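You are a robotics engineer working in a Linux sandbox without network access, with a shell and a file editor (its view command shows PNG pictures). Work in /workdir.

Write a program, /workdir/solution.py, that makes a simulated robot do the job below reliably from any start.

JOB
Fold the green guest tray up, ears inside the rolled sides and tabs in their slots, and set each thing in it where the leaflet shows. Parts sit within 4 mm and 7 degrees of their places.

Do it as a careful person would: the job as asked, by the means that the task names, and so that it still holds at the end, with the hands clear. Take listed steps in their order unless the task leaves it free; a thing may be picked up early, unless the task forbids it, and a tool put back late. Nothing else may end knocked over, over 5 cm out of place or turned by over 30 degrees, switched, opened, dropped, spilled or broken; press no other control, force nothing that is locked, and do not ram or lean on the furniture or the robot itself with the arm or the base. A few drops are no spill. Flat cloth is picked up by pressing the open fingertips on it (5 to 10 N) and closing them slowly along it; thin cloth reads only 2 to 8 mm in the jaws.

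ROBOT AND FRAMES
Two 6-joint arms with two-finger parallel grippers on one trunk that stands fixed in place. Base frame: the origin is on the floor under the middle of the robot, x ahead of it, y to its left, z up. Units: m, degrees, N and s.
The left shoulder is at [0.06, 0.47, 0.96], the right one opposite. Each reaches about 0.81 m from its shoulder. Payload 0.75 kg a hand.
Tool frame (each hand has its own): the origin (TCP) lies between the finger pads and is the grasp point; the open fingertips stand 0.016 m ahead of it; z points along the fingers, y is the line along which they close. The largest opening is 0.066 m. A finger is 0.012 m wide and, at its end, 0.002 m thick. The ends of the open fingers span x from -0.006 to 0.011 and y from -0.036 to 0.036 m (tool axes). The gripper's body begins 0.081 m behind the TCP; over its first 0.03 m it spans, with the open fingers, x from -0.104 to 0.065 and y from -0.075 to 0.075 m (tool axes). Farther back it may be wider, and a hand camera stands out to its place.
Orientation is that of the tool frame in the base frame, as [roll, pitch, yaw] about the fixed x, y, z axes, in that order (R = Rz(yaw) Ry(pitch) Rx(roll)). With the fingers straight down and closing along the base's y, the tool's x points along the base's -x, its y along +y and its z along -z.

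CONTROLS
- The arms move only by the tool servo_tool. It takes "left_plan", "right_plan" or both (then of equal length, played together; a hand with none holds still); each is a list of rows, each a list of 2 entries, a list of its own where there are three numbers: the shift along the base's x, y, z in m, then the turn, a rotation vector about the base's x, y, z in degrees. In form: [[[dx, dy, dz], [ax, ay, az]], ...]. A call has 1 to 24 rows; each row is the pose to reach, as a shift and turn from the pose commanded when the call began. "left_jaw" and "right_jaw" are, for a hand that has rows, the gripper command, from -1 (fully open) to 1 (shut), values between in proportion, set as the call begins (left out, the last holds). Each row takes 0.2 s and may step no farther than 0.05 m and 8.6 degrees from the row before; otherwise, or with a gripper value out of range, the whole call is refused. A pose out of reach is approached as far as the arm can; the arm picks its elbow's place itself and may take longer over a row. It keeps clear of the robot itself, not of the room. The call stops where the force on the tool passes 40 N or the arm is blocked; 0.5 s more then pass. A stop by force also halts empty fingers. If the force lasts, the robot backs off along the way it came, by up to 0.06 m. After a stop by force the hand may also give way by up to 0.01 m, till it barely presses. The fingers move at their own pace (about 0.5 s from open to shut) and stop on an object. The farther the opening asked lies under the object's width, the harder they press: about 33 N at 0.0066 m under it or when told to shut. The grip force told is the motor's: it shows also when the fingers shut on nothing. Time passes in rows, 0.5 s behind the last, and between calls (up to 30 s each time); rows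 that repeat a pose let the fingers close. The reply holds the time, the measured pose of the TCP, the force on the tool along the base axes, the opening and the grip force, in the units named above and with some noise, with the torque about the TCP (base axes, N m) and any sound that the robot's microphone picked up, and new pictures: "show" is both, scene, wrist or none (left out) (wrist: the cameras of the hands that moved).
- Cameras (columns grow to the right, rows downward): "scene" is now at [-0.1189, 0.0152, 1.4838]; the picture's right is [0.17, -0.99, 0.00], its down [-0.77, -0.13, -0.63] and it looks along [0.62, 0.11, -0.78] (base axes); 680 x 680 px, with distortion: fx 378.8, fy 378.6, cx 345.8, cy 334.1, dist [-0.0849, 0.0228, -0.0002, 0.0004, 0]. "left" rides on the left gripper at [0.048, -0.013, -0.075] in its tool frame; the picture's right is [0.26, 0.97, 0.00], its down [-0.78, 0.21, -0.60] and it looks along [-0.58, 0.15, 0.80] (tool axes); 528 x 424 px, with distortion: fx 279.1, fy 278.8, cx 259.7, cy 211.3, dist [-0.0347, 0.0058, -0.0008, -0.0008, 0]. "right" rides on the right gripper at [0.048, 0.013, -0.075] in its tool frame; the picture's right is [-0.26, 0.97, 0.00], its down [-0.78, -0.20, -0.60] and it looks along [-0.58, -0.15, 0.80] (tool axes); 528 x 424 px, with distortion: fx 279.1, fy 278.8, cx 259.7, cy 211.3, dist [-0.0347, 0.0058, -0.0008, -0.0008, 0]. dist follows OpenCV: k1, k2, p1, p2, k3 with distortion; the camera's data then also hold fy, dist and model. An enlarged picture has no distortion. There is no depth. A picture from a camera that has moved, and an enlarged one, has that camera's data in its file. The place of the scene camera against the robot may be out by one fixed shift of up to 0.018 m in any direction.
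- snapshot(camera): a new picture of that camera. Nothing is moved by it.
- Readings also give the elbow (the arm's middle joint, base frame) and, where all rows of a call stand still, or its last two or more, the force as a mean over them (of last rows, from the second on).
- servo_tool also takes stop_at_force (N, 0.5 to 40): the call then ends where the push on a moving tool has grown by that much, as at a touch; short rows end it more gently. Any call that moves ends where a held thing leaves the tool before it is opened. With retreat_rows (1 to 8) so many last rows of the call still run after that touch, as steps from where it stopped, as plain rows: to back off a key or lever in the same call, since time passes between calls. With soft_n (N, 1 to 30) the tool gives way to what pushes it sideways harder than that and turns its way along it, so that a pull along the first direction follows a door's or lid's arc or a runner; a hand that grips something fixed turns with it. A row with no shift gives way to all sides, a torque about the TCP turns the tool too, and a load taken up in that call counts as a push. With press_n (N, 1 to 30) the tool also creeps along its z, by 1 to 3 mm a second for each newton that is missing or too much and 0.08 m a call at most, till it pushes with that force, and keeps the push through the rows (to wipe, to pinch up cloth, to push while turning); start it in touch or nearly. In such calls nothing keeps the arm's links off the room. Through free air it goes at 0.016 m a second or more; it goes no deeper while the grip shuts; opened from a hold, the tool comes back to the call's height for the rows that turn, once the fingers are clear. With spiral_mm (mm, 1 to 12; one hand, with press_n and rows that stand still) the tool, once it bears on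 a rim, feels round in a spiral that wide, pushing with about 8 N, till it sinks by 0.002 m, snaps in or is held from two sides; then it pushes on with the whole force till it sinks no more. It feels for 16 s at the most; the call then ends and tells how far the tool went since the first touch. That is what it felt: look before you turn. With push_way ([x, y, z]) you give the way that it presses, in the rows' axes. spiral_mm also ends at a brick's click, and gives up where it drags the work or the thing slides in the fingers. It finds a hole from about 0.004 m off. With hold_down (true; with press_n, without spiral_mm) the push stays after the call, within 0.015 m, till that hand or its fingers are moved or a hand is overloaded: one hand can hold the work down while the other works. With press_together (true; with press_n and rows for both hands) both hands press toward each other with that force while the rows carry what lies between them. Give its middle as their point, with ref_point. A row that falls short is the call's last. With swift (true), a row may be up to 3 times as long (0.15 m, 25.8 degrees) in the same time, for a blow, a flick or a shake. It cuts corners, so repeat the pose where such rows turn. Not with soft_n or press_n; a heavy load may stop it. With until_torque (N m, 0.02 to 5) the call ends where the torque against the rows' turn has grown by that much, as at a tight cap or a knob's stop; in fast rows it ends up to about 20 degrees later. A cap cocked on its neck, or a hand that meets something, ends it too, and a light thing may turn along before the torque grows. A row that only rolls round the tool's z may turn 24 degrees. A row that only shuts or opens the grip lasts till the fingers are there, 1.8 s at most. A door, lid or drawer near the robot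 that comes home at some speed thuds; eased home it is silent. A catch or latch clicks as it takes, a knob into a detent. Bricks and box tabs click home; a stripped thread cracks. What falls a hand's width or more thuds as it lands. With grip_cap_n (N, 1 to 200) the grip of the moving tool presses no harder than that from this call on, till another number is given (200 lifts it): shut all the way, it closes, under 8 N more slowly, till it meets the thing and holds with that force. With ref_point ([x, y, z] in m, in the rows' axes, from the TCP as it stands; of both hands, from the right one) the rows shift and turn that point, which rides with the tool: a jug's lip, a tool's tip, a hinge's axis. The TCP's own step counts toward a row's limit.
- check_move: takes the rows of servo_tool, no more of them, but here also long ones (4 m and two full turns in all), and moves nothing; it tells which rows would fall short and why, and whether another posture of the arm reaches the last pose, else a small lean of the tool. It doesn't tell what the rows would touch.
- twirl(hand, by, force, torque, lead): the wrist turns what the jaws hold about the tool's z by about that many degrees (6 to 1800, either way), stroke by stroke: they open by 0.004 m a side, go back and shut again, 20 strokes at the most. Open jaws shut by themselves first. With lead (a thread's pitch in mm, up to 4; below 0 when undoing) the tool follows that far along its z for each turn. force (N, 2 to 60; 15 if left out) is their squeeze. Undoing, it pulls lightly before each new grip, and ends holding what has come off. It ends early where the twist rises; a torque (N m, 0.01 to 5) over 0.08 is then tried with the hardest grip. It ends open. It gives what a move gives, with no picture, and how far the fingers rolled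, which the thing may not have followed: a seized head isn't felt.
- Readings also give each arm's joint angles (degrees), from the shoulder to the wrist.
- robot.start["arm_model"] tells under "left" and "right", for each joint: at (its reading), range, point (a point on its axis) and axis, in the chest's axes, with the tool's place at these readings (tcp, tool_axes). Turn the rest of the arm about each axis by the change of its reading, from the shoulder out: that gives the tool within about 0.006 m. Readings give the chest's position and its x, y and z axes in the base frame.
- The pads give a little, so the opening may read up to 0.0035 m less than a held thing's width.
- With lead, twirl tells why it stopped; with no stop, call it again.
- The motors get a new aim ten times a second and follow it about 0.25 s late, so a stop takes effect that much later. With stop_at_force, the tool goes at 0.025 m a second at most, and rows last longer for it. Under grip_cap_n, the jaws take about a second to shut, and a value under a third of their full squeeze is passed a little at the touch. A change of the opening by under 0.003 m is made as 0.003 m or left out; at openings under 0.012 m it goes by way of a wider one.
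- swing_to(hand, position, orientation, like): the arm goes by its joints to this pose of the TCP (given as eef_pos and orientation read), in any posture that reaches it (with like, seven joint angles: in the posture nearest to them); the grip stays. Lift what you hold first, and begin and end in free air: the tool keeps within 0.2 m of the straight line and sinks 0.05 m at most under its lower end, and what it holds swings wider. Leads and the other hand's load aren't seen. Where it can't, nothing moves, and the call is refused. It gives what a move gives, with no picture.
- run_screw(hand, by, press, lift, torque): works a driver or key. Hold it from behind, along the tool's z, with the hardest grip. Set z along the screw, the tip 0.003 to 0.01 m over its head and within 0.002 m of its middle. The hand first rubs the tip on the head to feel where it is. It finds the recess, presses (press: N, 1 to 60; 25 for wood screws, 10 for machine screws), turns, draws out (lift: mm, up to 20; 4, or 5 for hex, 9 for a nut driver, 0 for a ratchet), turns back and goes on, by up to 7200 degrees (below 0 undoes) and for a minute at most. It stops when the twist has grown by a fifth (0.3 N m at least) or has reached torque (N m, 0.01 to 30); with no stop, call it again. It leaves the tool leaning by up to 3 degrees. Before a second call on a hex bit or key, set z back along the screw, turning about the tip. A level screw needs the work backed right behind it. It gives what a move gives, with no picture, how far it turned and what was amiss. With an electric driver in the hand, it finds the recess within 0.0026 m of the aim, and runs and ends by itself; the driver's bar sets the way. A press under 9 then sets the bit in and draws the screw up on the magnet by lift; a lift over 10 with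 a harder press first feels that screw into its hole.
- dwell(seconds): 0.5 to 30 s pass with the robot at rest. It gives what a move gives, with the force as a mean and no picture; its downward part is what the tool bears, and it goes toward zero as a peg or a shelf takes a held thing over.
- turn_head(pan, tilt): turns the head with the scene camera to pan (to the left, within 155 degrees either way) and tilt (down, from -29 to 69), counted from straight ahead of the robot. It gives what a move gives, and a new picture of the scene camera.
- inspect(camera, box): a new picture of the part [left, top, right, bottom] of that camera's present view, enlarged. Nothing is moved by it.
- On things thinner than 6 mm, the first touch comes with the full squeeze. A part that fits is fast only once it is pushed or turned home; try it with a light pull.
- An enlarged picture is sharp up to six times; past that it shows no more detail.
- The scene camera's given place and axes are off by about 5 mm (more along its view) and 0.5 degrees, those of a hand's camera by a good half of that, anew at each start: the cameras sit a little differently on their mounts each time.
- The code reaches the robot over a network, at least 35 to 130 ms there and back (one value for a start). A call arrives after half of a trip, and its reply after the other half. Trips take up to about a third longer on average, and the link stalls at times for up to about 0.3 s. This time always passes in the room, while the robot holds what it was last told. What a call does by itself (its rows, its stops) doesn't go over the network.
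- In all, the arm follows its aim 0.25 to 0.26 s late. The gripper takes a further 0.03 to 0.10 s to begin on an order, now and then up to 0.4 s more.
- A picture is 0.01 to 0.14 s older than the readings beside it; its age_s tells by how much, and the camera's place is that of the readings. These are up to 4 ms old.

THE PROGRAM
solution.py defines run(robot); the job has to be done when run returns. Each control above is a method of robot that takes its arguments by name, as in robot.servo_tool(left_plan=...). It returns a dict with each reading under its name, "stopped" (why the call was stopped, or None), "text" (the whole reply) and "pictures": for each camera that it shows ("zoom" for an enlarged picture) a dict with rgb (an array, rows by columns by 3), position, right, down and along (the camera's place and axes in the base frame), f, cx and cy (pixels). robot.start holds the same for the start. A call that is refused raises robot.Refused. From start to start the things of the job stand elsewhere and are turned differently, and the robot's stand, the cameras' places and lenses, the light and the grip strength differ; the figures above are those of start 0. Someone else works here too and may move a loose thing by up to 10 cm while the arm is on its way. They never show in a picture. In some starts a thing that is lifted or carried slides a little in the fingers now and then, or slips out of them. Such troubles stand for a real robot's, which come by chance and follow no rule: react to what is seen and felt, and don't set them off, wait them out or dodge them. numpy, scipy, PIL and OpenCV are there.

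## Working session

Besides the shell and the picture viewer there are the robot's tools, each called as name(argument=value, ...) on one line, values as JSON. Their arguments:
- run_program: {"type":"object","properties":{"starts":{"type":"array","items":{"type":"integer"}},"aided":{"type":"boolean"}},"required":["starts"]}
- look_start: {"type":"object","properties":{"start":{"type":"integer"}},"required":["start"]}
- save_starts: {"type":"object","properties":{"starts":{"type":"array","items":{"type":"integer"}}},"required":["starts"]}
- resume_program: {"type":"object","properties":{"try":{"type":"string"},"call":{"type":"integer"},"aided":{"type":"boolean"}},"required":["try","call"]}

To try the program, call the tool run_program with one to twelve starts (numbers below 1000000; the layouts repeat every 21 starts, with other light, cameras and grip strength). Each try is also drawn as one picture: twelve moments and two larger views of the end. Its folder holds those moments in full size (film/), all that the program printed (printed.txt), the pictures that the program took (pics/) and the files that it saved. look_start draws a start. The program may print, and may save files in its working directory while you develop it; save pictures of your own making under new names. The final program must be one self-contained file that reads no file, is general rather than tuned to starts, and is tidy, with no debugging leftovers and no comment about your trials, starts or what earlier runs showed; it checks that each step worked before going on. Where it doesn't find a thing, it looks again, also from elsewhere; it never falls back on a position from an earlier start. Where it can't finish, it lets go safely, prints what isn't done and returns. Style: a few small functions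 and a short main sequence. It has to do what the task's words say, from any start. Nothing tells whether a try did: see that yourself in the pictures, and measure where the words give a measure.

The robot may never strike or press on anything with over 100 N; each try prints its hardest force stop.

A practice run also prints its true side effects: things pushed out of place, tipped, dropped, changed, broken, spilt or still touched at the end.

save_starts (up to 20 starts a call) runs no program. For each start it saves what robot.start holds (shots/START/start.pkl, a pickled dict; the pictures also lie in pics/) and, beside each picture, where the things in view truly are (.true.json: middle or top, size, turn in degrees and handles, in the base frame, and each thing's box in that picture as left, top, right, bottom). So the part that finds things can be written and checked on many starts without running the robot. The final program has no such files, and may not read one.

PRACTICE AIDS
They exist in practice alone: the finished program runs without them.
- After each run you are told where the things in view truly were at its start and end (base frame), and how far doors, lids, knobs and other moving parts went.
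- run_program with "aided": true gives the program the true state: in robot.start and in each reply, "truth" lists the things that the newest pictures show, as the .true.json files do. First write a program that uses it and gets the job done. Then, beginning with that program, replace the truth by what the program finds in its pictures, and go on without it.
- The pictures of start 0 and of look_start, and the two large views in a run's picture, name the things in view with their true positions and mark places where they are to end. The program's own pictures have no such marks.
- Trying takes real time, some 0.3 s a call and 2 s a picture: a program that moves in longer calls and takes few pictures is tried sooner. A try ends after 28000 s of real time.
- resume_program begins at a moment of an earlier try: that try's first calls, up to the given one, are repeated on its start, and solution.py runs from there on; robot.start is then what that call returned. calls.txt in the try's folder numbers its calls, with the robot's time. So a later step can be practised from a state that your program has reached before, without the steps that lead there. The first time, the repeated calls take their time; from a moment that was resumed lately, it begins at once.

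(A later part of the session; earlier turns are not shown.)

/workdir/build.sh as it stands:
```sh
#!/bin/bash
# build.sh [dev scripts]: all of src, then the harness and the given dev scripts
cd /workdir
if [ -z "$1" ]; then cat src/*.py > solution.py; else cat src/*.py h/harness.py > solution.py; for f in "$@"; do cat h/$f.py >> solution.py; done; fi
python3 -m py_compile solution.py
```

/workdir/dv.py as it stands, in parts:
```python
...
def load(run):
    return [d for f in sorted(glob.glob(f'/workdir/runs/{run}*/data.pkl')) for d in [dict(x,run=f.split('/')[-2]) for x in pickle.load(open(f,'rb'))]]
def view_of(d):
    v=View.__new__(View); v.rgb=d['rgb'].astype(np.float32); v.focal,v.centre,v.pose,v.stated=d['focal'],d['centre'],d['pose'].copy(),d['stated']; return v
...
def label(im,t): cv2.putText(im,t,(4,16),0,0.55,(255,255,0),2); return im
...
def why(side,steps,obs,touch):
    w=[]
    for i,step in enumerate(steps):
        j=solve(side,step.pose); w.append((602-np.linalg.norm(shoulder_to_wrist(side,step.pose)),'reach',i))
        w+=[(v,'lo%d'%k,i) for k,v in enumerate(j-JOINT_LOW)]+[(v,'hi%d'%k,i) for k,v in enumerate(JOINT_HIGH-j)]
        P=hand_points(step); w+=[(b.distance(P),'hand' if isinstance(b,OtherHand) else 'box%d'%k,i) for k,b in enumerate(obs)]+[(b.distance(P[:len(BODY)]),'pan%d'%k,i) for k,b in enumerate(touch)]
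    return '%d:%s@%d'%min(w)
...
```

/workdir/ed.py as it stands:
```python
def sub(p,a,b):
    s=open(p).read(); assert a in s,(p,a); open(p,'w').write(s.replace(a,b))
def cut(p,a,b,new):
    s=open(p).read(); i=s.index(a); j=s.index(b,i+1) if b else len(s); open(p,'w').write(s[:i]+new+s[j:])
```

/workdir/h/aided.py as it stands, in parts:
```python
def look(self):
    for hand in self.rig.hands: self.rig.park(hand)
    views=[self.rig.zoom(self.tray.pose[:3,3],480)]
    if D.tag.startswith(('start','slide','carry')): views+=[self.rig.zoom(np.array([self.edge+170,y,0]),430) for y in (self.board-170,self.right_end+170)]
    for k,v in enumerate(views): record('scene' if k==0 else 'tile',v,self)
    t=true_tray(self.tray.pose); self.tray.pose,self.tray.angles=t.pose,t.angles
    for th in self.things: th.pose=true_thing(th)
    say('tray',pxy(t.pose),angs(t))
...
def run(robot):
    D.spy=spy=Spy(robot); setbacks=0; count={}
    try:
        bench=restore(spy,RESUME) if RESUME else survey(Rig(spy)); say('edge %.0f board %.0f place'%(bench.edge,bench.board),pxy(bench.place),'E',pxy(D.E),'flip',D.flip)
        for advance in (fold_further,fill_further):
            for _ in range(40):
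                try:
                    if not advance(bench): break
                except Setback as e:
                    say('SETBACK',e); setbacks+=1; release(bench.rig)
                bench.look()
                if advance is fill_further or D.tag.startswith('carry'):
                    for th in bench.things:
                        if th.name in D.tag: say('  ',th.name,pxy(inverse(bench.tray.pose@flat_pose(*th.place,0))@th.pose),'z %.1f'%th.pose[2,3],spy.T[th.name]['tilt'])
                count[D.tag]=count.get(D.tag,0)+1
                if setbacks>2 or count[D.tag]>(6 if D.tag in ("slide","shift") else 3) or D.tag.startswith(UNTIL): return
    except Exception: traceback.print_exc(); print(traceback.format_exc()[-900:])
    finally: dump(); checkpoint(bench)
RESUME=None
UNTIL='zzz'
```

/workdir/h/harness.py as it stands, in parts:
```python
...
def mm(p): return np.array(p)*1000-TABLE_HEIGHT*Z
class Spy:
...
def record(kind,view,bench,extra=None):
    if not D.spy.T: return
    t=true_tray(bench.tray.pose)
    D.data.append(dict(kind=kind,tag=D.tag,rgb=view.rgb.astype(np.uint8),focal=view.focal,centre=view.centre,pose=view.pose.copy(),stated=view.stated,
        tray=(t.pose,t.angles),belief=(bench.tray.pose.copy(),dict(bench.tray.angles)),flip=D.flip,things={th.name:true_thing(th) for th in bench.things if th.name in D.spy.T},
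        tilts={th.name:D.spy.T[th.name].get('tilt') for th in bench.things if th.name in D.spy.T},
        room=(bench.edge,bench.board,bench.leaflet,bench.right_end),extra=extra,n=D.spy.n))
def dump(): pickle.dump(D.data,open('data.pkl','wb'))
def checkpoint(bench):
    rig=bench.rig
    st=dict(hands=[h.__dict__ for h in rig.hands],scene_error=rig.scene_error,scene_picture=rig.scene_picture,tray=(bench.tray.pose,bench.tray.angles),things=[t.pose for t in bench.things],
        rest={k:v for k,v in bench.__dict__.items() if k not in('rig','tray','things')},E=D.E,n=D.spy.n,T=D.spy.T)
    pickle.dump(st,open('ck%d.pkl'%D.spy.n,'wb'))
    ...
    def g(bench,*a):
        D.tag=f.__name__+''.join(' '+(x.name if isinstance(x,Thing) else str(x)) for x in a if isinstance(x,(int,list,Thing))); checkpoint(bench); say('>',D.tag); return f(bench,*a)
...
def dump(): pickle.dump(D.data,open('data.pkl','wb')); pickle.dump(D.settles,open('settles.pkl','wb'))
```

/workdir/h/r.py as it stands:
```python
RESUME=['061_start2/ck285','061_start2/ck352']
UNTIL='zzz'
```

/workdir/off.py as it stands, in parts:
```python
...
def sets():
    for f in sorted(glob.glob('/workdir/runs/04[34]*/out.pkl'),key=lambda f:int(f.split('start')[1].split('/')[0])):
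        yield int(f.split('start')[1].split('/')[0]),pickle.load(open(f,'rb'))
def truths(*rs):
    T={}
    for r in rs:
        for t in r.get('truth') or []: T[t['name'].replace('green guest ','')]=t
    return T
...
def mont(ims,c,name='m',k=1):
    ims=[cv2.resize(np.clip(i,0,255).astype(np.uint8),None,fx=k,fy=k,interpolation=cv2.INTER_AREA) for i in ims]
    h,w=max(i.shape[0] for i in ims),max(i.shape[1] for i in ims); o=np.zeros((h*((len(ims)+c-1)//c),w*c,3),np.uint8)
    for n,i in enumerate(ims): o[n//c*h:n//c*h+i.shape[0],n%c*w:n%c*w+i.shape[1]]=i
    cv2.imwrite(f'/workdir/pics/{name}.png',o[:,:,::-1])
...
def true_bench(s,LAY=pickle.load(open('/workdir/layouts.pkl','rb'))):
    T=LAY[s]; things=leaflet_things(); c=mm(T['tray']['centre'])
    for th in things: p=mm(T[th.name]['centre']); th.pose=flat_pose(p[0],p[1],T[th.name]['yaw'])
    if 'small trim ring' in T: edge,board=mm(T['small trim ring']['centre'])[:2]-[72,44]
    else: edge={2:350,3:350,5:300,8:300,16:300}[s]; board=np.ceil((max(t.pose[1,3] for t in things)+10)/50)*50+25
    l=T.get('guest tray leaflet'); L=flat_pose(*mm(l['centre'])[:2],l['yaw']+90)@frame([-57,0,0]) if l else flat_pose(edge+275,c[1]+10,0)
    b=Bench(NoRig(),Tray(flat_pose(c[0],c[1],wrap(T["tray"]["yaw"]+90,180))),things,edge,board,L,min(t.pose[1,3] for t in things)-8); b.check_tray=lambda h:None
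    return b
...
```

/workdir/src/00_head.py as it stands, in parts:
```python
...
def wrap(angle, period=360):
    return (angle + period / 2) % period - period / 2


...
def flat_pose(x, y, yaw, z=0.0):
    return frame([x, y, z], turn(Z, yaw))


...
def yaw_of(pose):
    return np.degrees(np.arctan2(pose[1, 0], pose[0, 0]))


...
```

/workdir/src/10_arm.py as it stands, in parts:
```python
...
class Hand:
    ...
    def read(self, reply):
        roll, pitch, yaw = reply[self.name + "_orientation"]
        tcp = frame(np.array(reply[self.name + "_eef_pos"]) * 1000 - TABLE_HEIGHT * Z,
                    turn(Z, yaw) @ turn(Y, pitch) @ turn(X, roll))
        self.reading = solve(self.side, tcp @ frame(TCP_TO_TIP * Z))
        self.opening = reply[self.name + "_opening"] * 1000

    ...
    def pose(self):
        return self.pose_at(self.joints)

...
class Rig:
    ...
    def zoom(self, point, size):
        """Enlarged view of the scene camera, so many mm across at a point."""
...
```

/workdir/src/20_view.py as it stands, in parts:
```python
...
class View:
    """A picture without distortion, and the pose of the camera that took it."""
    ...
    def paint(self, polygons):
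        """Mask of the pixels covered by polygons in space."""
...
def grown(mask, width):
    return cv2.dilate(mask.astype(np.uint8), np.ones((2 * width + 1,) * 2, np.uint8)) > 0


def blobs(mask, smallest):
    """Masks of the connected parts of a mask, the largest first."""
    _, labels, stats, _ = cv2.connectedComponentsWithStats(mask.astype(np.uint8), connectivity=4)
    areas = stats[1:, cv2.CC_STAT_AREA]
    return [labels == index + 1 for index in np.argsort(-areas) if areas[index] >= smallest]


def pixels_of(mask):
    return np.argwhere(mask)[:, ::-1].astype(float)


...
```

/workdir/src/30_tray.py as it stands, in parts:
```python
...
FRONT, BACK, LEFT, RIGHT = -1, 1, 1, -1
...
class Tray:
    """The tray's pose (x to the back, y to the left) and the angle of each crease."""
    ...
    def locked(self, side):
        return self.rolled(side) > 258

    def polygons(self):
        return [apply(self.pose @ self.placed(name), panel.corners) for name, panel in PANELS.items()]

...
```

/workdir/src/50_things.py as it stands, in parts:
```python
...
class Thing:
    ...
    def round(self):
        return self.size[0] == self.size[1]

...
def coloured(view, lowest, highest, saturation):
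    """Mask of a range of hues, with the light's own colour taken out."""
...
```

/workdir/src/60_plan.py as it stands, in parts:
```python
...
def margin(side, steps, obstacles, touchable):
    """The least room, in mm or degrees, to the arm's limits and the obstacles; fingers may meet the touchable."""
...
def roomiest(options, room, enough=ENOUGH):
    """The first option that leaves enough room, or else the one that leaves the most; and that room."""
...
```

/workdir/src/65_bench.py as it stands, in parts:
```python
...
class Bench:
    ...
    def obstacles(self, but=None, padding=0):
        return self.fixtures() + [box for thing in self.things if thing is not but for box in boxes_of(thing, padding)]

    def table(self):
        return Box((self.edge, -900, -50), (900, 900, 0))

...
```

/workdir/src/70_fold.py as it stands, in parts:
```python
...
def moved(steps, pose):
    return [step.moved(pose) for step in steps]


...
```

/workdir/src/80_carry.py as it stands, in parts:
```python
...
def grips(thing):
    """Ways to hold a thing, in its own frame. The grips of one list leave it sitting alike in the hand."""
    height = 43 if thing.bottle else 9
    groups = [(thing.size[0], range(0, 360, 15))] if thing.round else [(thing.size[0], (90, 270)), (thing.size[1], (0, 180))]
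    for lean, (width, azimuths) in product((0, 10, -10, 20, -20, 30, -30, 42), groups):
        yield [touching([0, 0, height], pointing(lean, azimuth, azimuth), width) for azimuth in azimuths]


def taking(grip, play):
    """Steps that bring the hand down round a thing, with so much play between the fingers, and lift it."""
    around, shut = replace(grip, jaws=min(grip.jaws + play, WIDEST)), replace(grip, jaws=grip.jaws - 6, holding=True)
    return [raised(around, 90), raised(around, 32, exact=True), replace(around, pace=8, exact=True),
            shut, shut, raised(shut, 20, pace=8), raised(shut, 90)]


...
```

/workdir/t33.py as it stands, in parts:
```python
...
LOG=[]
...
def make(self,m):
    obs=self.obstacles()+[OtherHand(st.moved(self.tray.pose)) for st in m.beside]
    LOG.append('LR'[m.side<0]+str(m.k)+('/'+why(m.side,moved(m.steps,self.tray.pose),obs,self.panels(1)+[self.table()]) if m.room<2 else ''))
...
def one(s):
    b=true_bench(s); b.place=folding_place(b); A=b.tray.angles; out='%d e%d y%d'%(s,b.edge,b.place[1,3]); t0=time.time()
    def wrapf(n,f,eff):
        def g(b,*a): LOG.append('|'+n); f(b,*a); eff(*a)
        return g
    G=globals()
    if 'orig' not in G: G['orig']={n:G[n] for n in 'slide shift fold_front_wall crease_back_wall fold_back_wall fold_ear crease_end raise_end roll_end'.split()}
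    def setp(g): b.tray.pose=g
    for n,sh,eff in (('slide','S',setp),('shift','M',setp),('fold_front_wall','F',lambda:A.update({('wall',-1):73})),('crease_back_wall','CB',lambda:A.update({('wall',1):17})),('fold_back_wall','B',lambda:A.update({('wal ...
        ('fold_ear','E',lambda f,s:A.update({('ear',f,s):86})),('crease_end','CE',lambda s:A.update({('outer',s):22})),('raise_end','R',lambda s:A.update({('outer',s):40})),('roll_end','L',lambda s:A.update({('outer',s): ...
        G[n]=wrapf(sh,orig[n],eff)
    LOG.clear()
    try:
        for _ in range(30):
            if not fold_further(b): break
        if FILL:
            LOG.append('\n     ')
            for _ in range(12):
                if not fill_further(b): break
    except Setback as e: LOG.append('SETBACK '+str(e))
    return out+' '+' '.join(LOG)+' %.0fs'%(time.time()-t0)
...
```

resume_program(try="061_start2", call=352, aided=true)

```text
start 2: the program ran to its end; ended at 1340 s after 319 calls; force stops 0; side effects: none; picture: runs/064_start2/film.png
truly, at the start (base frame, m): green guest tray middle [0.465, -0.042, 0.741], turned -83.0 degrees; mouthwash middle [0.572, -0.307, 0.776], turned 107.0 degrees; hand lotion middle [0.568, 0.231, 0.776], turned -153.0 degrees; guest soap middle [0.426, 0.232, 0.751], turned 4.0 degrees; cotton pad box middle [0.477, -0.285, 0.752], turned 148.0 degrees; lip balm tin middle [0.505, 0.22, 0.75], turned -16.0 degrees; green guest tray left front ear middle [0.374, 0.075, 0.741], turned to -0.0 degrees (shut 90.0, open 0.0); green guest tray left wall top middle [0.446, 0.107, 0.741], turned to -0.0 degrees (shut 90.0, open 0.0); green guest tray left inner wall middle [0.443, 0.13, 0.741], turned to -0.0 degrees (shut 90.0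, open 0.0); green guest tray left outer wall middle [0.449, 0.084, 0.741], turned to 0.0 degrees (shut 90.0, open 0.0); green guest tray right front ear middle [0.406, -0.178, 0.741], turned to 0.0 degrees (shut 90.0, open 0.0); green guest tray front wall middle [0.388, -0.052, 0.741], turned to -0.0 degrees (shut 90.0, open 0.0); green guest tray left back ear middle [0.523, 0.094, 0.741], turned to 0.0 degrees (shut 90.0, open 0.0); green guest tray right outer wall middle [0.481, -0.168, 0.741], turned to 0.0 degrees (shut 90.0, open 0.0); green guest tray right wall top middle [0.484, -0.191, 0.741], turned to -0.0 degrees (shut 90.0, open 0.0); green guest tray right inner wall middle [0.487, -0.214, 0.741], turned to -0.0 degrees (shut 90.0, open 0.0)
truly, at the end (base frame, m): green guest tray middle [0.42, -0.003, 0.741], turned -88.0 degrees; mouthwash middle [0.444, 0.052, 0.778], turned 152.0 degrees; hand lotion middle [0.448, -0.003, 0.778], turned 167.0 degrees; guest soap middle [0.393, 0.037, 0.753], turned 92.0 degrees; cotton pad box middle [0.397, -0.046, 0.754], turned 92.0 degrees; lip balm tin middle [0.448, -0.059, 0.752], turned -59.0 degrees; large flush button middle [0.422, 0.465, 0.761], turned -90.0 degrees; small flush button middle [0.422, 0.392, 0.761], turned -90.0 degrees; small trim ring middle [0.422, 0.319, 0.754], turned -90.0 degrees; cover plate middle [0.546, 0.381, 0.767], turned -90.0 degrees; back plate middle [0.522, 0.615, 0.769], turned -90.0 degrees; flush plate board middle [0.552, 0.605, 0.749], turned -90.0 degrees; flush plate leaflet middle [0.684, 0.545, 0.897], turned -90.0 degrees; green guest tray right wall top middle [0.423, -0.107, 0.783], turned to 88.4 degrees (shut 90.0, open 0.0); green guest tray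 left wall top middle [0.418, 0.101, 0.783], turned to 88.8 degrees (shut 90.0, open 0.0); green guest tray left front ear middle [0.385, 0.1, 0.761], turned to 89.5 degrees (shut 90.0, open 0.0)
truly, parts that move: green guest tray left front ear turns from 90 (shut) to 0 (open) degrees: -0 at the start, -0 to 95.2 on the way, 89.5 at the end; green guest tray left wall top turns from 90 (shut) to 0 (open) degrees: -0 at the start, -0 to 89.2 on the way, 88.8 at the end; green guest tray left inner wall turns from 90 (shut) to 0 (open) degrees: -0 at the start, -0 to 103.7 on the way, 91 at the end; green guest tray left outer wall turns from 90 (shut) to 0 (open) degrees: 0 at the start, 0 to 89.6 on the way, 89.4 at the end; green guest tray right front ear turns from 90 (shut) to 0 (open) degrees: 0 at the start, 0 to 89.5 on the way, 89.5 at the end; green guest tray front wall turns from 90 (shut) to 0 (open) degrees: -0 at the start, -0 to 89.8 on the way, 89.8 at the end; green guest tray left back ear turns from 90 (shut) to 0 (open) degrees: 0 at the start, 0 to 90 on the way, 89.5 at the end; green guest tray right outer wall turns from 90 (shut) to 0 (open) degrees: 0 at the start, 0 to 90 on the way, 89.4 at the end
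/workdir/runs/061_start2/ck352.pkl
352|0 edge 353 board 277 place (418.8 0.0 0.0) E (2.5 -3.5 0.6) flip None
352|0 > shift
369|770 tray (418.5 -1.0 0.6) 88 88 87 88 85 87 51 59 33 37 1 1
369|770 > roll_end 1
391|810 SOUND heard: click, click ['heard']
400|832 tray (424.5 -5.0 1.6) 89 90 90 88 90 87 89 89 91 37 1 1
400|832 > roll_end -1
425|875 SOUND heard: click, click ['heard']
434|897 tray (422.5 -2.0 2.6) 90 90 90 90 90 90 89 89 91 89 88 92
434|897 > carry lip balm tin
461|943 tray (422.5 -2.0 2.6) 90 90 90 90 90 90 89 89 91 89 88 92
461|943    lip balm tin (2.0 -2.0 -60.0) z 2.0 0
461|943 > carry lip balm tin
490|1002 tray (422.5 -2.0 2.6) 90 90 90 90 90 90 89 89 91 89 88 92
490|1002    lip balm tin (0.0 -1.9 -61.0) z 2.0 0
490|1002 > carry hand lotion
514|1044 tray (422.5 -2.0 2.6) 90 90 90 90 90 90 89 89 91 89 88 92
514|1044    hand lotion (0.9 -3.0 150.0) z 2.0 0
514|1044 > carry hand lotion
540|1087 tray (422.5 -2.0 2.6) 90 90 90 90 90 90 89 89 91 89 88 92
540|1087    hand lotion (-0.0 -1.0 165.0) z 2.0 0
540|1087 > carry mouthwash
565|1136 tray (422.5 -2.0 2.6) 90 90 90 90 90 90 89 89 91 89 88 92
565|1136    mouthwash (1.8 -3.0 -120.0) z 2.0 0
565|1136 > carry mouthwash
586|1183 tray (422.5 -2.0 2.6) 90 90 90 90 90 90 89 89 91 89 88 92
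586|1183    mouthwash (-3.1 0.2 45.0) z 2.0 0
586|1183 > carry mouthwash
607|1225 tray (422.5 -2.0 2.6) 90 90 90 90 90 90 89 89 91 89 88 92
607|1225    mouthwash (-2.1 -0.9 150.0) z 2.0 0
607|1225 > carry cotton pad box
630|1265 tray (422.5 -2.0 2.6) 90 90 90 90 90 90 89 89 91 89 88 92
630|1265    cotton pad box (1.5 -0.2 90.0) z 2.0 0
630|1265 > carry guest soap
651|1304 tray (422.5 -2.0 2.6) 90 90 90 90 90 90 89 89 91 89 88 92
651|1304    guest soap (-0.7 -3.0 91.0) z 2.0 0
651|1304 > carry guest soap
671|1340 tray (422.5 -2.0 2.6) 90 90 90 90 90 90 89 89 91 89 88 92
671|1340    guest soap (0.4 -1.1 90.0) z 2.0 0
```

View /workdir/runs/064_start2/film.png

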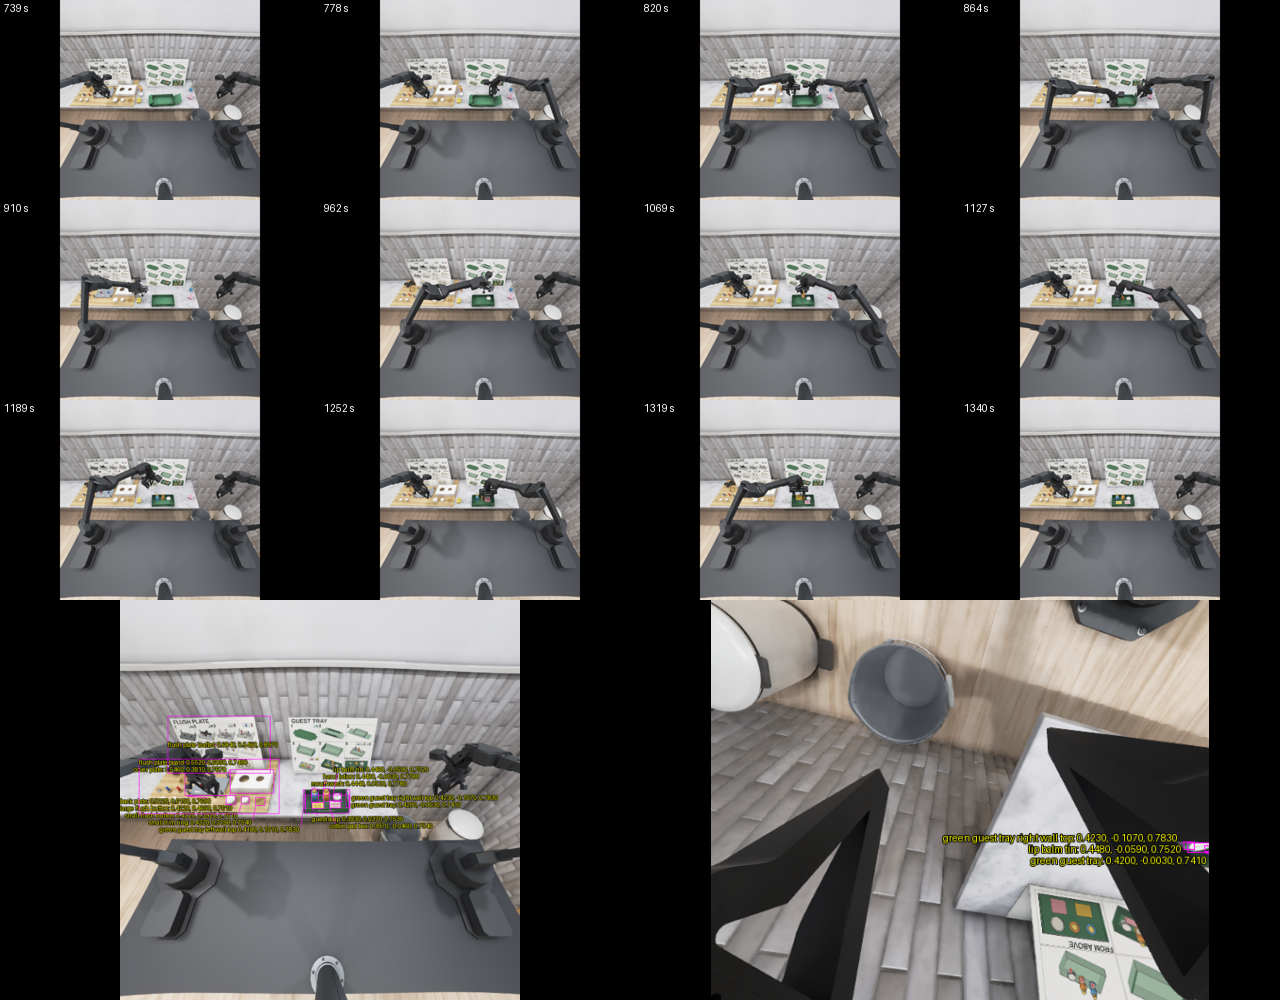

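```bash
cd /workdir && ls runs/064_start2 runs/064_start2/film runs/064_start2/pics | head -80
```

```text
runs/064_start2:
calls.txt
ck352.pkl
ck369.pkl
ck400.pkl
ck434.pkl
ck461.pkl
ck490.pkl
ck514.pkl
ck540.pkl
ck565.pkl
ck586.pkl
ck607.pkl
ck630.pkl
ck651.pkl
ck671.pkl
data.pkl
film
film.png
pics
printed.txt
settles.pkl
solution.py

runs/064_start2/film:
00_739s.png
01_778s.png
02_820s.png
03_864s.png
04_910s.png
05_962s.png
06_1069s.png
07_1127s.png
08_1189s.png
09_1252s.png
10_1319s.png
11_1340s.png

runs/064_start2/pics:
406_zoom.json
406_zoom.png
408_left.json
408_left.png
423_zoom.json
423_zoom.png
425_right.json
425_right.png
436_left.json
436_left.png
456_zoom.json
456_zoom.png
458_left.json
458_left.png
468_right.json
468_right.png
491_zoom.json
491_zoom.png
494_left.json
494_left.png
506_left.json
506_left.png
517_zoom.json
517_zoom.png
518_zoom.json
518_zoom.png
519_zoom.json
519_zoom.png
523_left.json
523_left.png
534_left.json
534_left.png
547_zoom.json
547_zoom.png
548_zoom.json
548_zoom.png
549_zoom.json
549_zoom.png
551_left.json
551_left.png
561_left.json
```

```bash
cd /workdir && cat > t34.py <<'EOF'
exec(open('dv.py').read())
ims=[]
for s,d in sets():
    print(s,len(d['zooms']),[z['pictures']['zoom']['rgb'].shape for z in d['zooms']])
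    break
D=[d for d in load('064') if d['kind']=='scene']
mont([view_of(D[-1]).rgb,view_of(D[2]).rgb],2,'m')
EOF
python3 t34.py; ls pics | head -100
```

```text
0 5 [(680, 680, 3), (680, 680, 3), (680, 680, 3), (680, 680, 3), (680, 680, 3)]
m.png
```

View /workdir/pics/m.png

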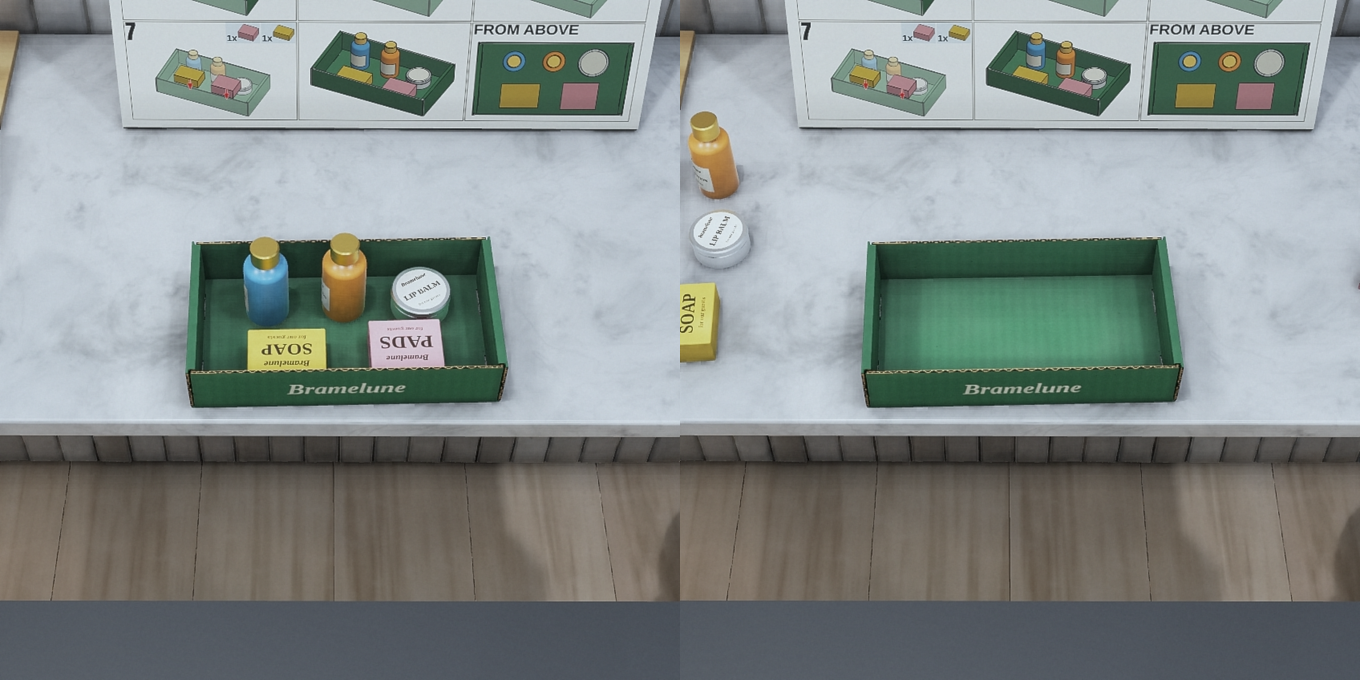

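```bash
cd /workdir && cat > t34.py <<'EOF'
exec(open('dv.py').read())
ims=[]
for s,d in sets():
    best=None
    T=truths(d['start'],d['scene'],*d['zooms'])
    for z in d['zooms']:
        v=View(z['pictures']['zoom']); 
        c=mm(T['tray']['centre']); tr=Tray(flat_pose(c[0],c[1],T['tray']['yaw']+90))
        m=coloured(v,95,180,0.25)&~grown(v.paint(tr.polygons()),25)
        B=blobs(m,1200)
        if not B: continue
        P=max((pixels_of(b) for b in B),key=lambda p:p.mean(0).sum())
        lo,hi=P.min(0),P.max(0)
        if lo.min()>3 and hi.max()<676 and (best is None or len(P)>best[0]): best=len(P),v.rgb[int(lo[1])-3:int(hi[1])+4,int(lo[0])-3:int(hi[0])+4]
    ims.append(label(cv2.resize(best[1],(330,180),interpolation=cv2.INTER_CUBIC).clip(0,255).astype(np.uint8),str(s)))
mont(ims,5,'m')
EOF
python3 t34.py
```

```text
(no output)
```

View /workdir/pics/m.png

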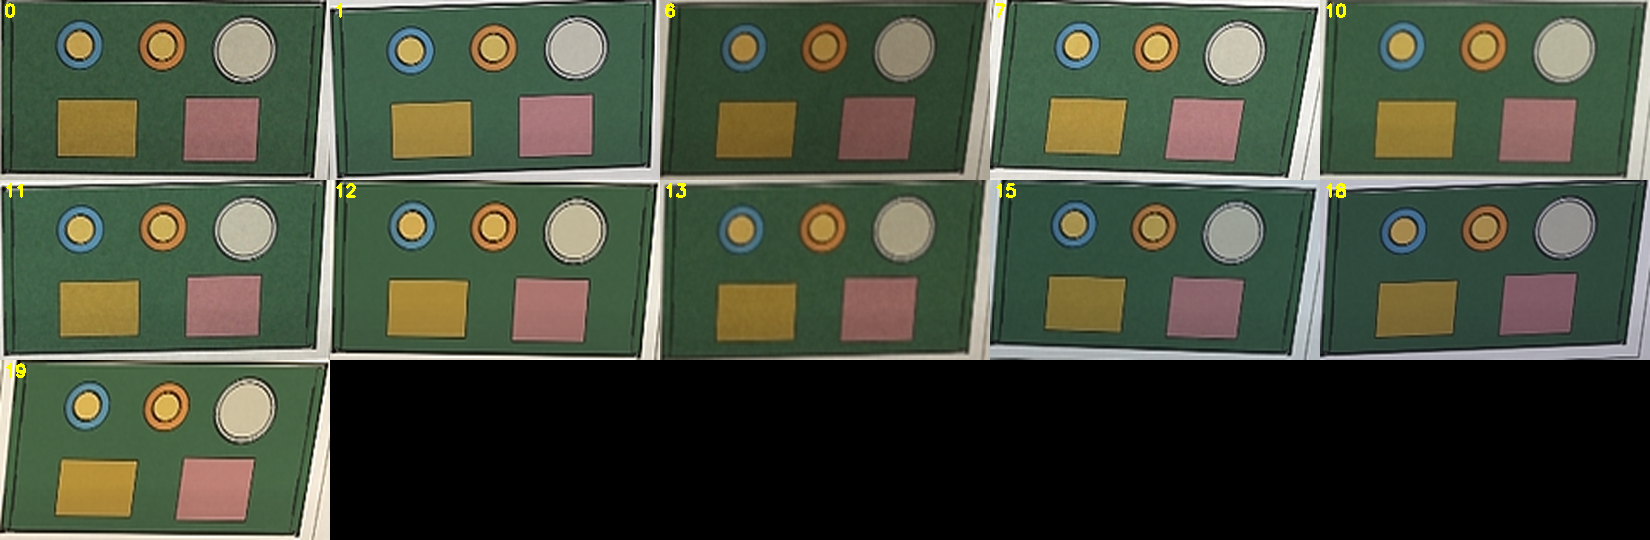

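```bash
cd /workdir && python3 - <<'EOF'
from ed import *
cut('t33.py',"    if 'orig' not in G","    LOG.clear()","""    if 'orig' not in G: G['orig']={n:G[n] for n in 'slide shift fold_wall crease_back_wall fold_ear crease_end roll_end'.split()}
    def setp(g): b.tray.pose=g
    b.rig.clicks=0
    for n,sh,eff in (('slide','S',setp),('shift','M',setp),('fold_wall','F',lambda f:A.update({('wall',f):88,('ear',f,1):-12,('ear',f,-1):-12})),('crease_back_wall','CB',lambda:A.update({('wall',1):22})),
        ('fold_ear','E',lambda f,s:A.update({('ear',f,s):86})),('crease_end','CE',lambda s:A.update({('outer',s):36})),('roll_end','L',lambda s:A.update({('outer',s):90,('top',s):90,('inner',s):90,('wall',1):89,('wall',-1):89}))):
        G[n]=wrapf(sh,orig[n],eff)
""")
sub('t33.py',"obs=self.obstacles()+","obs=self.obstacles(padding=8)+")
EOF
time python3 t33.py "range(20)" fill
```

```text
0 e350 y20 mout(220,-200)r8 |S L0 |F R0 L6 |M L0 |CB R0 L2 |F R0 L9 |E R0 L3 |E R0 L3 |E L0 R1 |E L0 R1/0:box11@1 |CE L0 |CE R0 |L R0 L0 |L L0 R0 
      tin(92,-35)r8 loti(94,20)r0 mout(94,75)r8 box(40,-22)r8 soap(40,62)r7 13s
1 e350 y60 tin(140,387)r8 box(160,-163)r8 |S L0 |F R0 L6 |M L0 |CB L0 R9/1:hi1@32 |F R0 L9 |E R0 L3 |E R0 L3 |E L0 R3 |E L0 R0/-5:hand@8 |CE L0 |CE R1 |L R0 L0 |L L0 R0 
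      tin(92,5)r8 loti(94,60)r8 mout(94,115)r6 box(40,18)r8 soap(40,102)r8 15s
2 e350 y0 |S R0 |F L0 R6 |M R0 |CB L0 R2 |F L0 R14 |E R0 L3 |E R0 L1/0:box9@1 |E L0 R3 |E L0 R3 |CE L0 |CE R0 |L R0 L0 |L L0 R0 
      tin(92,-55)r8 loti(94,0)r8 mout(94,55)r8 box(40,-42)r8 soap(40,42)r8 6s
3 e300 y0 mout(250,-190)r8 |S L0 |F L0 R6 |CB L0 R2 |F L0 R9 |E R0 L3 |E R0 L3 |E L0 R1/-6:hand@6 |E L0 R0/0:hand@8 |CE L0 |CE R0 |L R0 L0 |L L0 R0 
      tin(108,-56)r8 loti(114,-1)r8 mout(118,52)r8 SETBACK there is no spot for the cotton pad box 48s
4 e300 y60 mout(230,-156)r8 box(300,-156)r3 |S L0 |F R0 L27 |M L0 |CB R0 L0 |F R0 L9 |E R0 L3 |E R0 L3 |E L0 R1 |E L0 R0/0:hand@8 |CE L0 |CE R1 |L R0 L0 |L L0 R0 
      tin(111,5)r8 loti(113,60)r8 mout(113,115)r8 box(59,18)r4 soap(59,102)r8 18s
5 e300 y-25 soap(50,218)r8 |S R0 |F L0 R6 |M R0 |CB L0 R2 |F L0 R9 |E R0 L1 |E R0 L3 |E L0 R3/0:lo4@1 |E L0 R3 |CE L0 |CE R0 |L R0 L0 |L L0 R0 
      tin(111,-80)r8 SETBACK there is no spot for the hand lotion 196s
6 e250 y-20 |S R0 |F R0 L44 |M R0 |CB L0 R4 |F L0 R9 |E R0 L1/0:box0@1 |E R0 L3 |E L0 R0/0:hand@8 |E L0 R3 |CE L0 |CE R0 |L R0 L0 |L L0 R0 
      tin(138,-75)r8 loti(140,-20)r8 mout(140,35)r8 box(86,-62)r8 soap(86,22)r8 18s
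7 e350 y-60 soap(230,131)r8 |S R0 |F L0 R1 |M R0 |CB R0 L9/1:hi1@32 |F L0 R9 |E R0 L3 |E R0 L3 |E L0 R3 |E L0 R1 |CE L1 |CE R0 |L R0 L0 |L L0 R0 
      tin(92,-115)r4 loti(94,-60)r8 mout(94,-5)r8 box(40,-102)r8 soap(40,-18)r4 19s
8 e250 y-15 |S R0 |F R0 L44 |M R0 |CB L0 R4 |F L0 R9 |E R0 L1/-6:hand@6 |E R0 L3 |E L0 R0/0:hand@8 |E L0 R3 |CE L0 |CE R0 |L R0 L0 |L L0 R0 
      tin(138,-70)r8 SETBACK there is no spot for the hand lotion 171s
9 e300 y40 loti(100,318)r8 mout(200,-202)r8 |S L0 |F R0 L13 |M L0 |CB R0 L0 |F R0 L9 |E R0 L3/1:lo4@1 |E R0 L3 |E L0 R1 |E L0 R1 |CE L0 |CE R0 |L R0 L0 |L L0 R0 
      tin(111,-15)r8 loti(113,40)r8 mout(113,95)r8 box(59,-2)r8 soap(59,82)r1 12s
10 e350 y25 |S L0 |F R0 L5 |M L0 |CB R0 L2 |F R0 L9 |E R0 L3 |E R0 L3 |E L0 R1 |E L0 R1 |CE L0 |CE R0 |L R0 L0 |L L0 R0 
      tin(92,-30)r8 loti(94,25)r5 mout(94,80)r8 box(40,-17)r8 soap(40,67)r1 13s
11 e250 y60 mout(240,-169)r8 box(320,-169)r3 |S L0 |F L0 R44 |M L0 |CB R0 L0 |F R0 L9 |E R0 L0/0:hand@8 |E R0 L0/0:hand@8 |E L0 R1/0:box0@1 |E L0 R0/0:hand@8 |CE L0 |CE R0 |L R0 L0 |L L0 R0 
      tin(138,5)r8 loti(140,60)r8 mout(140,115)r8 box(86,18)r3 soap(86,102)r8 24s
12 e350 y30 |S L3/-1:hi1@2 |F R0 L2 |M L0 |CB R0 L0 |F R0 L9 |E R0 L3 |E R0 L3 |E L0 R1 |E L0 R3 |CE L0 |CE R0 |L R0 L0 |L L0 R0 
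      tin(92,-25)r8 loti(94,30)r8 mout(94,85)r8 box(40,-12)r8 soap(40,72)r8 9s
13 e300 y40 mout(200,-203)r8 |S L0 |F R0 L13 |CB R0 L0 |F R0 L9 |E R0 L3/0:lo4@1 |E R0 L3 |E L0 R1 |E L0 R1 |CE L0 |CE R0 |L R0 L0 |L L0 R0 
      tin(114,-14)r8 loti(115,40)r8 mout(113,95)r8 box(62,-2)r8 soap(59,81)r8 13s
14 e350 y-30 |S R0 |F L0 R5 |M R0 |CB L0 R0 |F L0 R9 |E R0 L1 |E R0 L3 |E L0 R3 |E L0 R3 |CE L0 |CE R0 |L R0 L0 |L L0 R0 
      tin(92,-85)r8 loti(94,-30)r8 mout(94,25)r8 box(40,-72)r8 soap(40,12)r8 10s
15 e300 y-30 |S R0 |F L0 R6 |M R0 |CB L0 R0 |F L0 R9 |E R0 L1 |E R0 L3 |E L0 R3/1:lo4@1 |E L0 R3 |CE L0 |CE R0 |L R0 L0 |L L0 R0 
      tin(111,-85)r5 loti(113,-30)r8 mout(113,25)r8 box(59,-72)r8 soap(59,12)r8 17s
16 e300 y5 box(100,-244)r8 |S L0 |F R0 L7 |M L0 |CB R0 L4 |F R0 L9 |E R0 L1/0:lo4@1 |E R0 L3 |E L0 R1/1:lo4@1 |E L0 R3 |CE L0 |CE R0 |L R0 L0 |L L0 R0 
      tin(111,-50)r5 loti(113,5)r8 mout(113,60)r8 box(59,-37)r8 soap(59,47)r8 19s
17 e300 y60 box(200,279)r4 |S L0 |F R0 L6 |M L0 |CB R0 L0 |F R0 L9 |E R0 L3 |E R0 L3 |E L0 R1 |E L0 R1 |CE L0 |CE R1 |L R0 L0 |L L0 R0 
      tin(111,5)r8 loti(113,60)r8 mout(113,115)r8 box(59,18)r8 soap(59,102)r8 25s
18 e350 y-30 |S R0 |F L0 R6 |M R0 |CB L0 R0 |F L0 R9 |E R0 L1 |E R0 L3 |E L0 R3 |E L0 R3 |CE L0 |CE R0 |L R0 L0 |L L0 R0 
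      tin(92,-85)r1 loti(94,-30)r8 mout(94,25)r8 box(40,-72)r3 soap(40,12)r8 9s
19 e300 y-60 soap(60,182)r8 |S R0 |F L0 R13 |CB L0 R0 |F L0 R9 |E R0 L1 |E R0 L3 |E L0 R3 |E L0 R3 |CE L1 |CE R0 |L R0 L0 |L L0 R0 
      tin(115,-113)r7 loti(114,-58)r7 mout(112,-3)r8 box(63,-103)r8 soap(58,-19)r8 13s
real	5m36.053s
user	10m56.096s
sys	0m7.251s
```

```bash
cd /workdir && cat > t35.py <<'EOF'
exec(open('dv.py').read())
for s in range(20):
    b=true_bench(s); print(s,'e',b.edge,'brd',b.board,'leaf',pxy if 0 else (b.leaflet[:2,3]-[b.edge,0]).round(),round(yaw_of(b.leaflet)),' '.join('%s(%d,%d,%d)'%(t.name.split()[-1][:4],t.pose[0,3]-b.edge,t.pose[1,3],wrap(yaw_of(t.pose),180)) for t in b.things))
for s,k in ((3,3),(5,1),(8,1)):
    b=true_bench(s); t=b.things[k]; print('layout',s,t.name)
    obs=b.obstacles(t)
    for alike in grips(t):
        out=[]
        for side in (1,-1):
            opts=[taking(g.moved(t.pose),play) for play in (24,14,10) for g in alike]
            st,room=roomiest(opts,lambda st:margin(side,st[:3]+st[-4:],obs,[b.table()]))
            out.append(why(side,st,obs,[b.table()]))
        print('  ',alike[0].jaws,out)
EOF
python3 t35.py
```

```text
0 e 350.0 brd 375.0 leaf [277.  85.] -2 tin(217,317,-67) loti(341,339,-18) mout(58,-202,-57) box(156,-201,22) soap(85,325,81)
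1 e 350.0 brd 425.0 leaf [276. 117.] 2 tin(137,361,21) loti(227,352,-33) mout(238,-129,76) box(117,-155,72) soap(48,375,-41)
2 e 350 brd 275.0 leaf [275. -32.] 0 tin(155,220,-16) loti(218,231,27) mout(222,-307,-73) box(127,-285,-32) soap(76,232,4)
3 e 300 brd 375.0 leaf [275.  80.] 0 tin(247,316,46) loti(80,304,32) mout(106,-169,-83) box(336,-182,-69) soap(135,320,-90)
4 e 300.0 brd 425.0 leaf [275. 101.] 0 tin(173,372,75) loti(320,346,85) mout(173,-148,58) box(82,-145,-36) soap(56,340,73)
5 e 300 brd 275.0 leaf [275. -10.] 0 tin(137,229,82) loti(292,191,-15) mout(183,-284,-2) box(95,-269,76) soap(54,185,-78)
6 e 250.0 brd 275.0 leaf [285. -45.] 0 tin(22,233,-4) loti(294,204,80) mout(168,-287,80) box(63,-269,47) soap(82,220,-89)
7 e 350.0 brd 225.0 leaf [270. -98.] -2 tin(191,172,-62) loti(289,179,81) mout(194,-305,-22) box(103,-351,-51) soap(95,155,37)
8 e 250 brd 275.0 leaf [275.   4.] 0 tin(220,210,-83) loti(375,231,-54) mout(231,-293,78) box(119,-282,68) soap(137,229,78)
9 e 300.0 brd 375.0 leaf [275.  55.] 0 tin(215,322,89) loti(102,296,-67) mout(44,-151,-65) box(112,-194,0) soap(319,327,-55)
10 e 350.0 brd 325.0 leaf [280.  15.] 0 tin(198,260,-78) loti(360,264,-88) mout(187,-220,-4) box(77,-216,-72) soap(273,284,-13)
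11 e 250.0 brd 425.0 leaf [270.  94.] 2 tin(226,365,-70) loti(313,372,-59) mout(163,-161,72) box(61,-146,-52) soap(94,371,20)
12 e 350.0 brd 325.0 leaf [281.  43.] 0 tin(158,265,-27) loti(226,253,-49) mout(128,-241,-26) box(48,-233,81) soap(80,268,-90)
13 e 300.0 brd 375.0 leaf [264.  18.] 2 tin(156,304,69) loti(334,318,-48) mout(130,-191,82) box(46,-195,6) soap(78,306,-73)
14 e 350.0 brd 275.0 leaf [275. -70.] 0 tin(180,195,24) loti(264,209,-52) mout(208,-302,-32) box(64,-302,88) soap(91,215,58)
15 e 300.0 brd 275.0 leaf [278. -29.] -2 tin(308,232,-20) loti(168,239,24) mout(339,-290,-37) box(62,-292,79) soap(89,218,75)
16 e 300 brd 325.0 leaf [284.  -1.] 0 tin(265,280,87) loti(200,283,15) mout(272,-256,-11) box(99,-190,61) soap(59,245,-87)
17 e 300.0 brd 425.0 leaf [275. 111.] -2 tin(329,378,79) loti(195,374,86) mout(252,-153,2) box(64,-118,36) soap(49,332,-75)
18 e 350.0 brd 275.0 leaf [272. -31.] 3 tin(303,235,-82) loti(25,244,14) mout(115,-301,72) box(282,-303,19) soap(202,215,-70)
19 e 300.0 brd 225.0 leaf [275. -88.] -1 tin(160,163,5) loti(336,172,-46) mout(337,-348,66) box(130,-360,4) soap(56,156,-86)
layout 3 cotton pad box
   50 ['-272:reach@0', '-45:reach@0']
   42 ['-270:reach@0', '-48:reach@0']
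   50 ['-261:reach@0', '-47:box6@0']
   42 ['-240:reach@0', '-46:reach@0']
   50 ['-259:reach@0', '-12:lo5@0']
   42 ['-235:reach@0', '-45:reach@0']
   50 ['-249:reach@0', '-24:box6@0']
   42 ['-206:reach@0', '-44:reach@0']
   50 ['-248:reach@0', '-10:lo5@0']
   42 ['-200:reach@0', '-44:reach@0']
   50 ['-239:reach@0', '0:box6@0']
   42 ['-173:reach@0', '-43:reach@0']
   50 ['-238:reach@0', '-8:lo5@0']
   42 ['-168:reach@0', '-43:reach@0']
   50 ['-230:reach@2', '-4:lo4@2']
   42 ['-138:reach@2', '-45:reach@2']
layout 5 hand lotion
   31 ['-25:box1@2', '-253:reach@0']
   31 ['-25:box1@2', '-221:reach@0']
   31 ['-23:box1@2', '-215:reach@0']
   31 ['-7:box1@3', '-184:reach@0']
   31 ['-1:box1@3', '-178:reach@0']
   31 ['0:box1@3', '-148:reach@0']
   31 ['0:box1@3', '-143:reach@0']
   31 ['-1:lo4@2', '-109:reach@0']
layout 8 hand lotion
   31 ['-46:box6@0', '-304:reach@0']
   31 ['-86:box6@0', '-272:reach@0']
   31 ['-33:box6@0', '-266:reach@0']
   31 ['-71:box1@2', '-235:reach@0']
   31 ['-71:box1@2', '-229:reach@0']
   31 ['-67:box6@0', '-199:reach@0']
   31 ['-67:box6@0', '-193:reach@0']
   31 ['-69:box6@0', '-159:reach@0']
```

```bash
cd /workdir && python3 - <<'EOF'
from ed import *
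sub('src/80_carry.py','(0, 10, -10, 20, -20, 30, -30, 42)','(0, 10, -10, 20, -20, 28, -28, 35, -35, 42)')
sub('h/aided.py',"    for k,v in enumerate(views): record('scene' if k==0 else 'tile',v,self)\n","    for k,v in enumerate(views): record('scene' if k==0 else 'tile',v,self)\n    if self.tray.locked(RIGHT): record('close',self.rig.zoom(self.tray.pose[:3,3]+15*Z,280),self)\n")
sub('h/aided.py',"    finally: dump(); checkpoint(bench)","    finally: dump(); checkpoint(bench); print('\\n'*3)")
open('h/r.py','w').write("RESUME=None\nUNTIL='zzz'\n")
open('h/quiet.py','w').write('''import builtins
_log=open('log.txt','w')
def print(*a): builtins.print(*a,file=_log,flush=True)
''')
EOF
./build.sh aided r quiet
```

```text
(no output)
```

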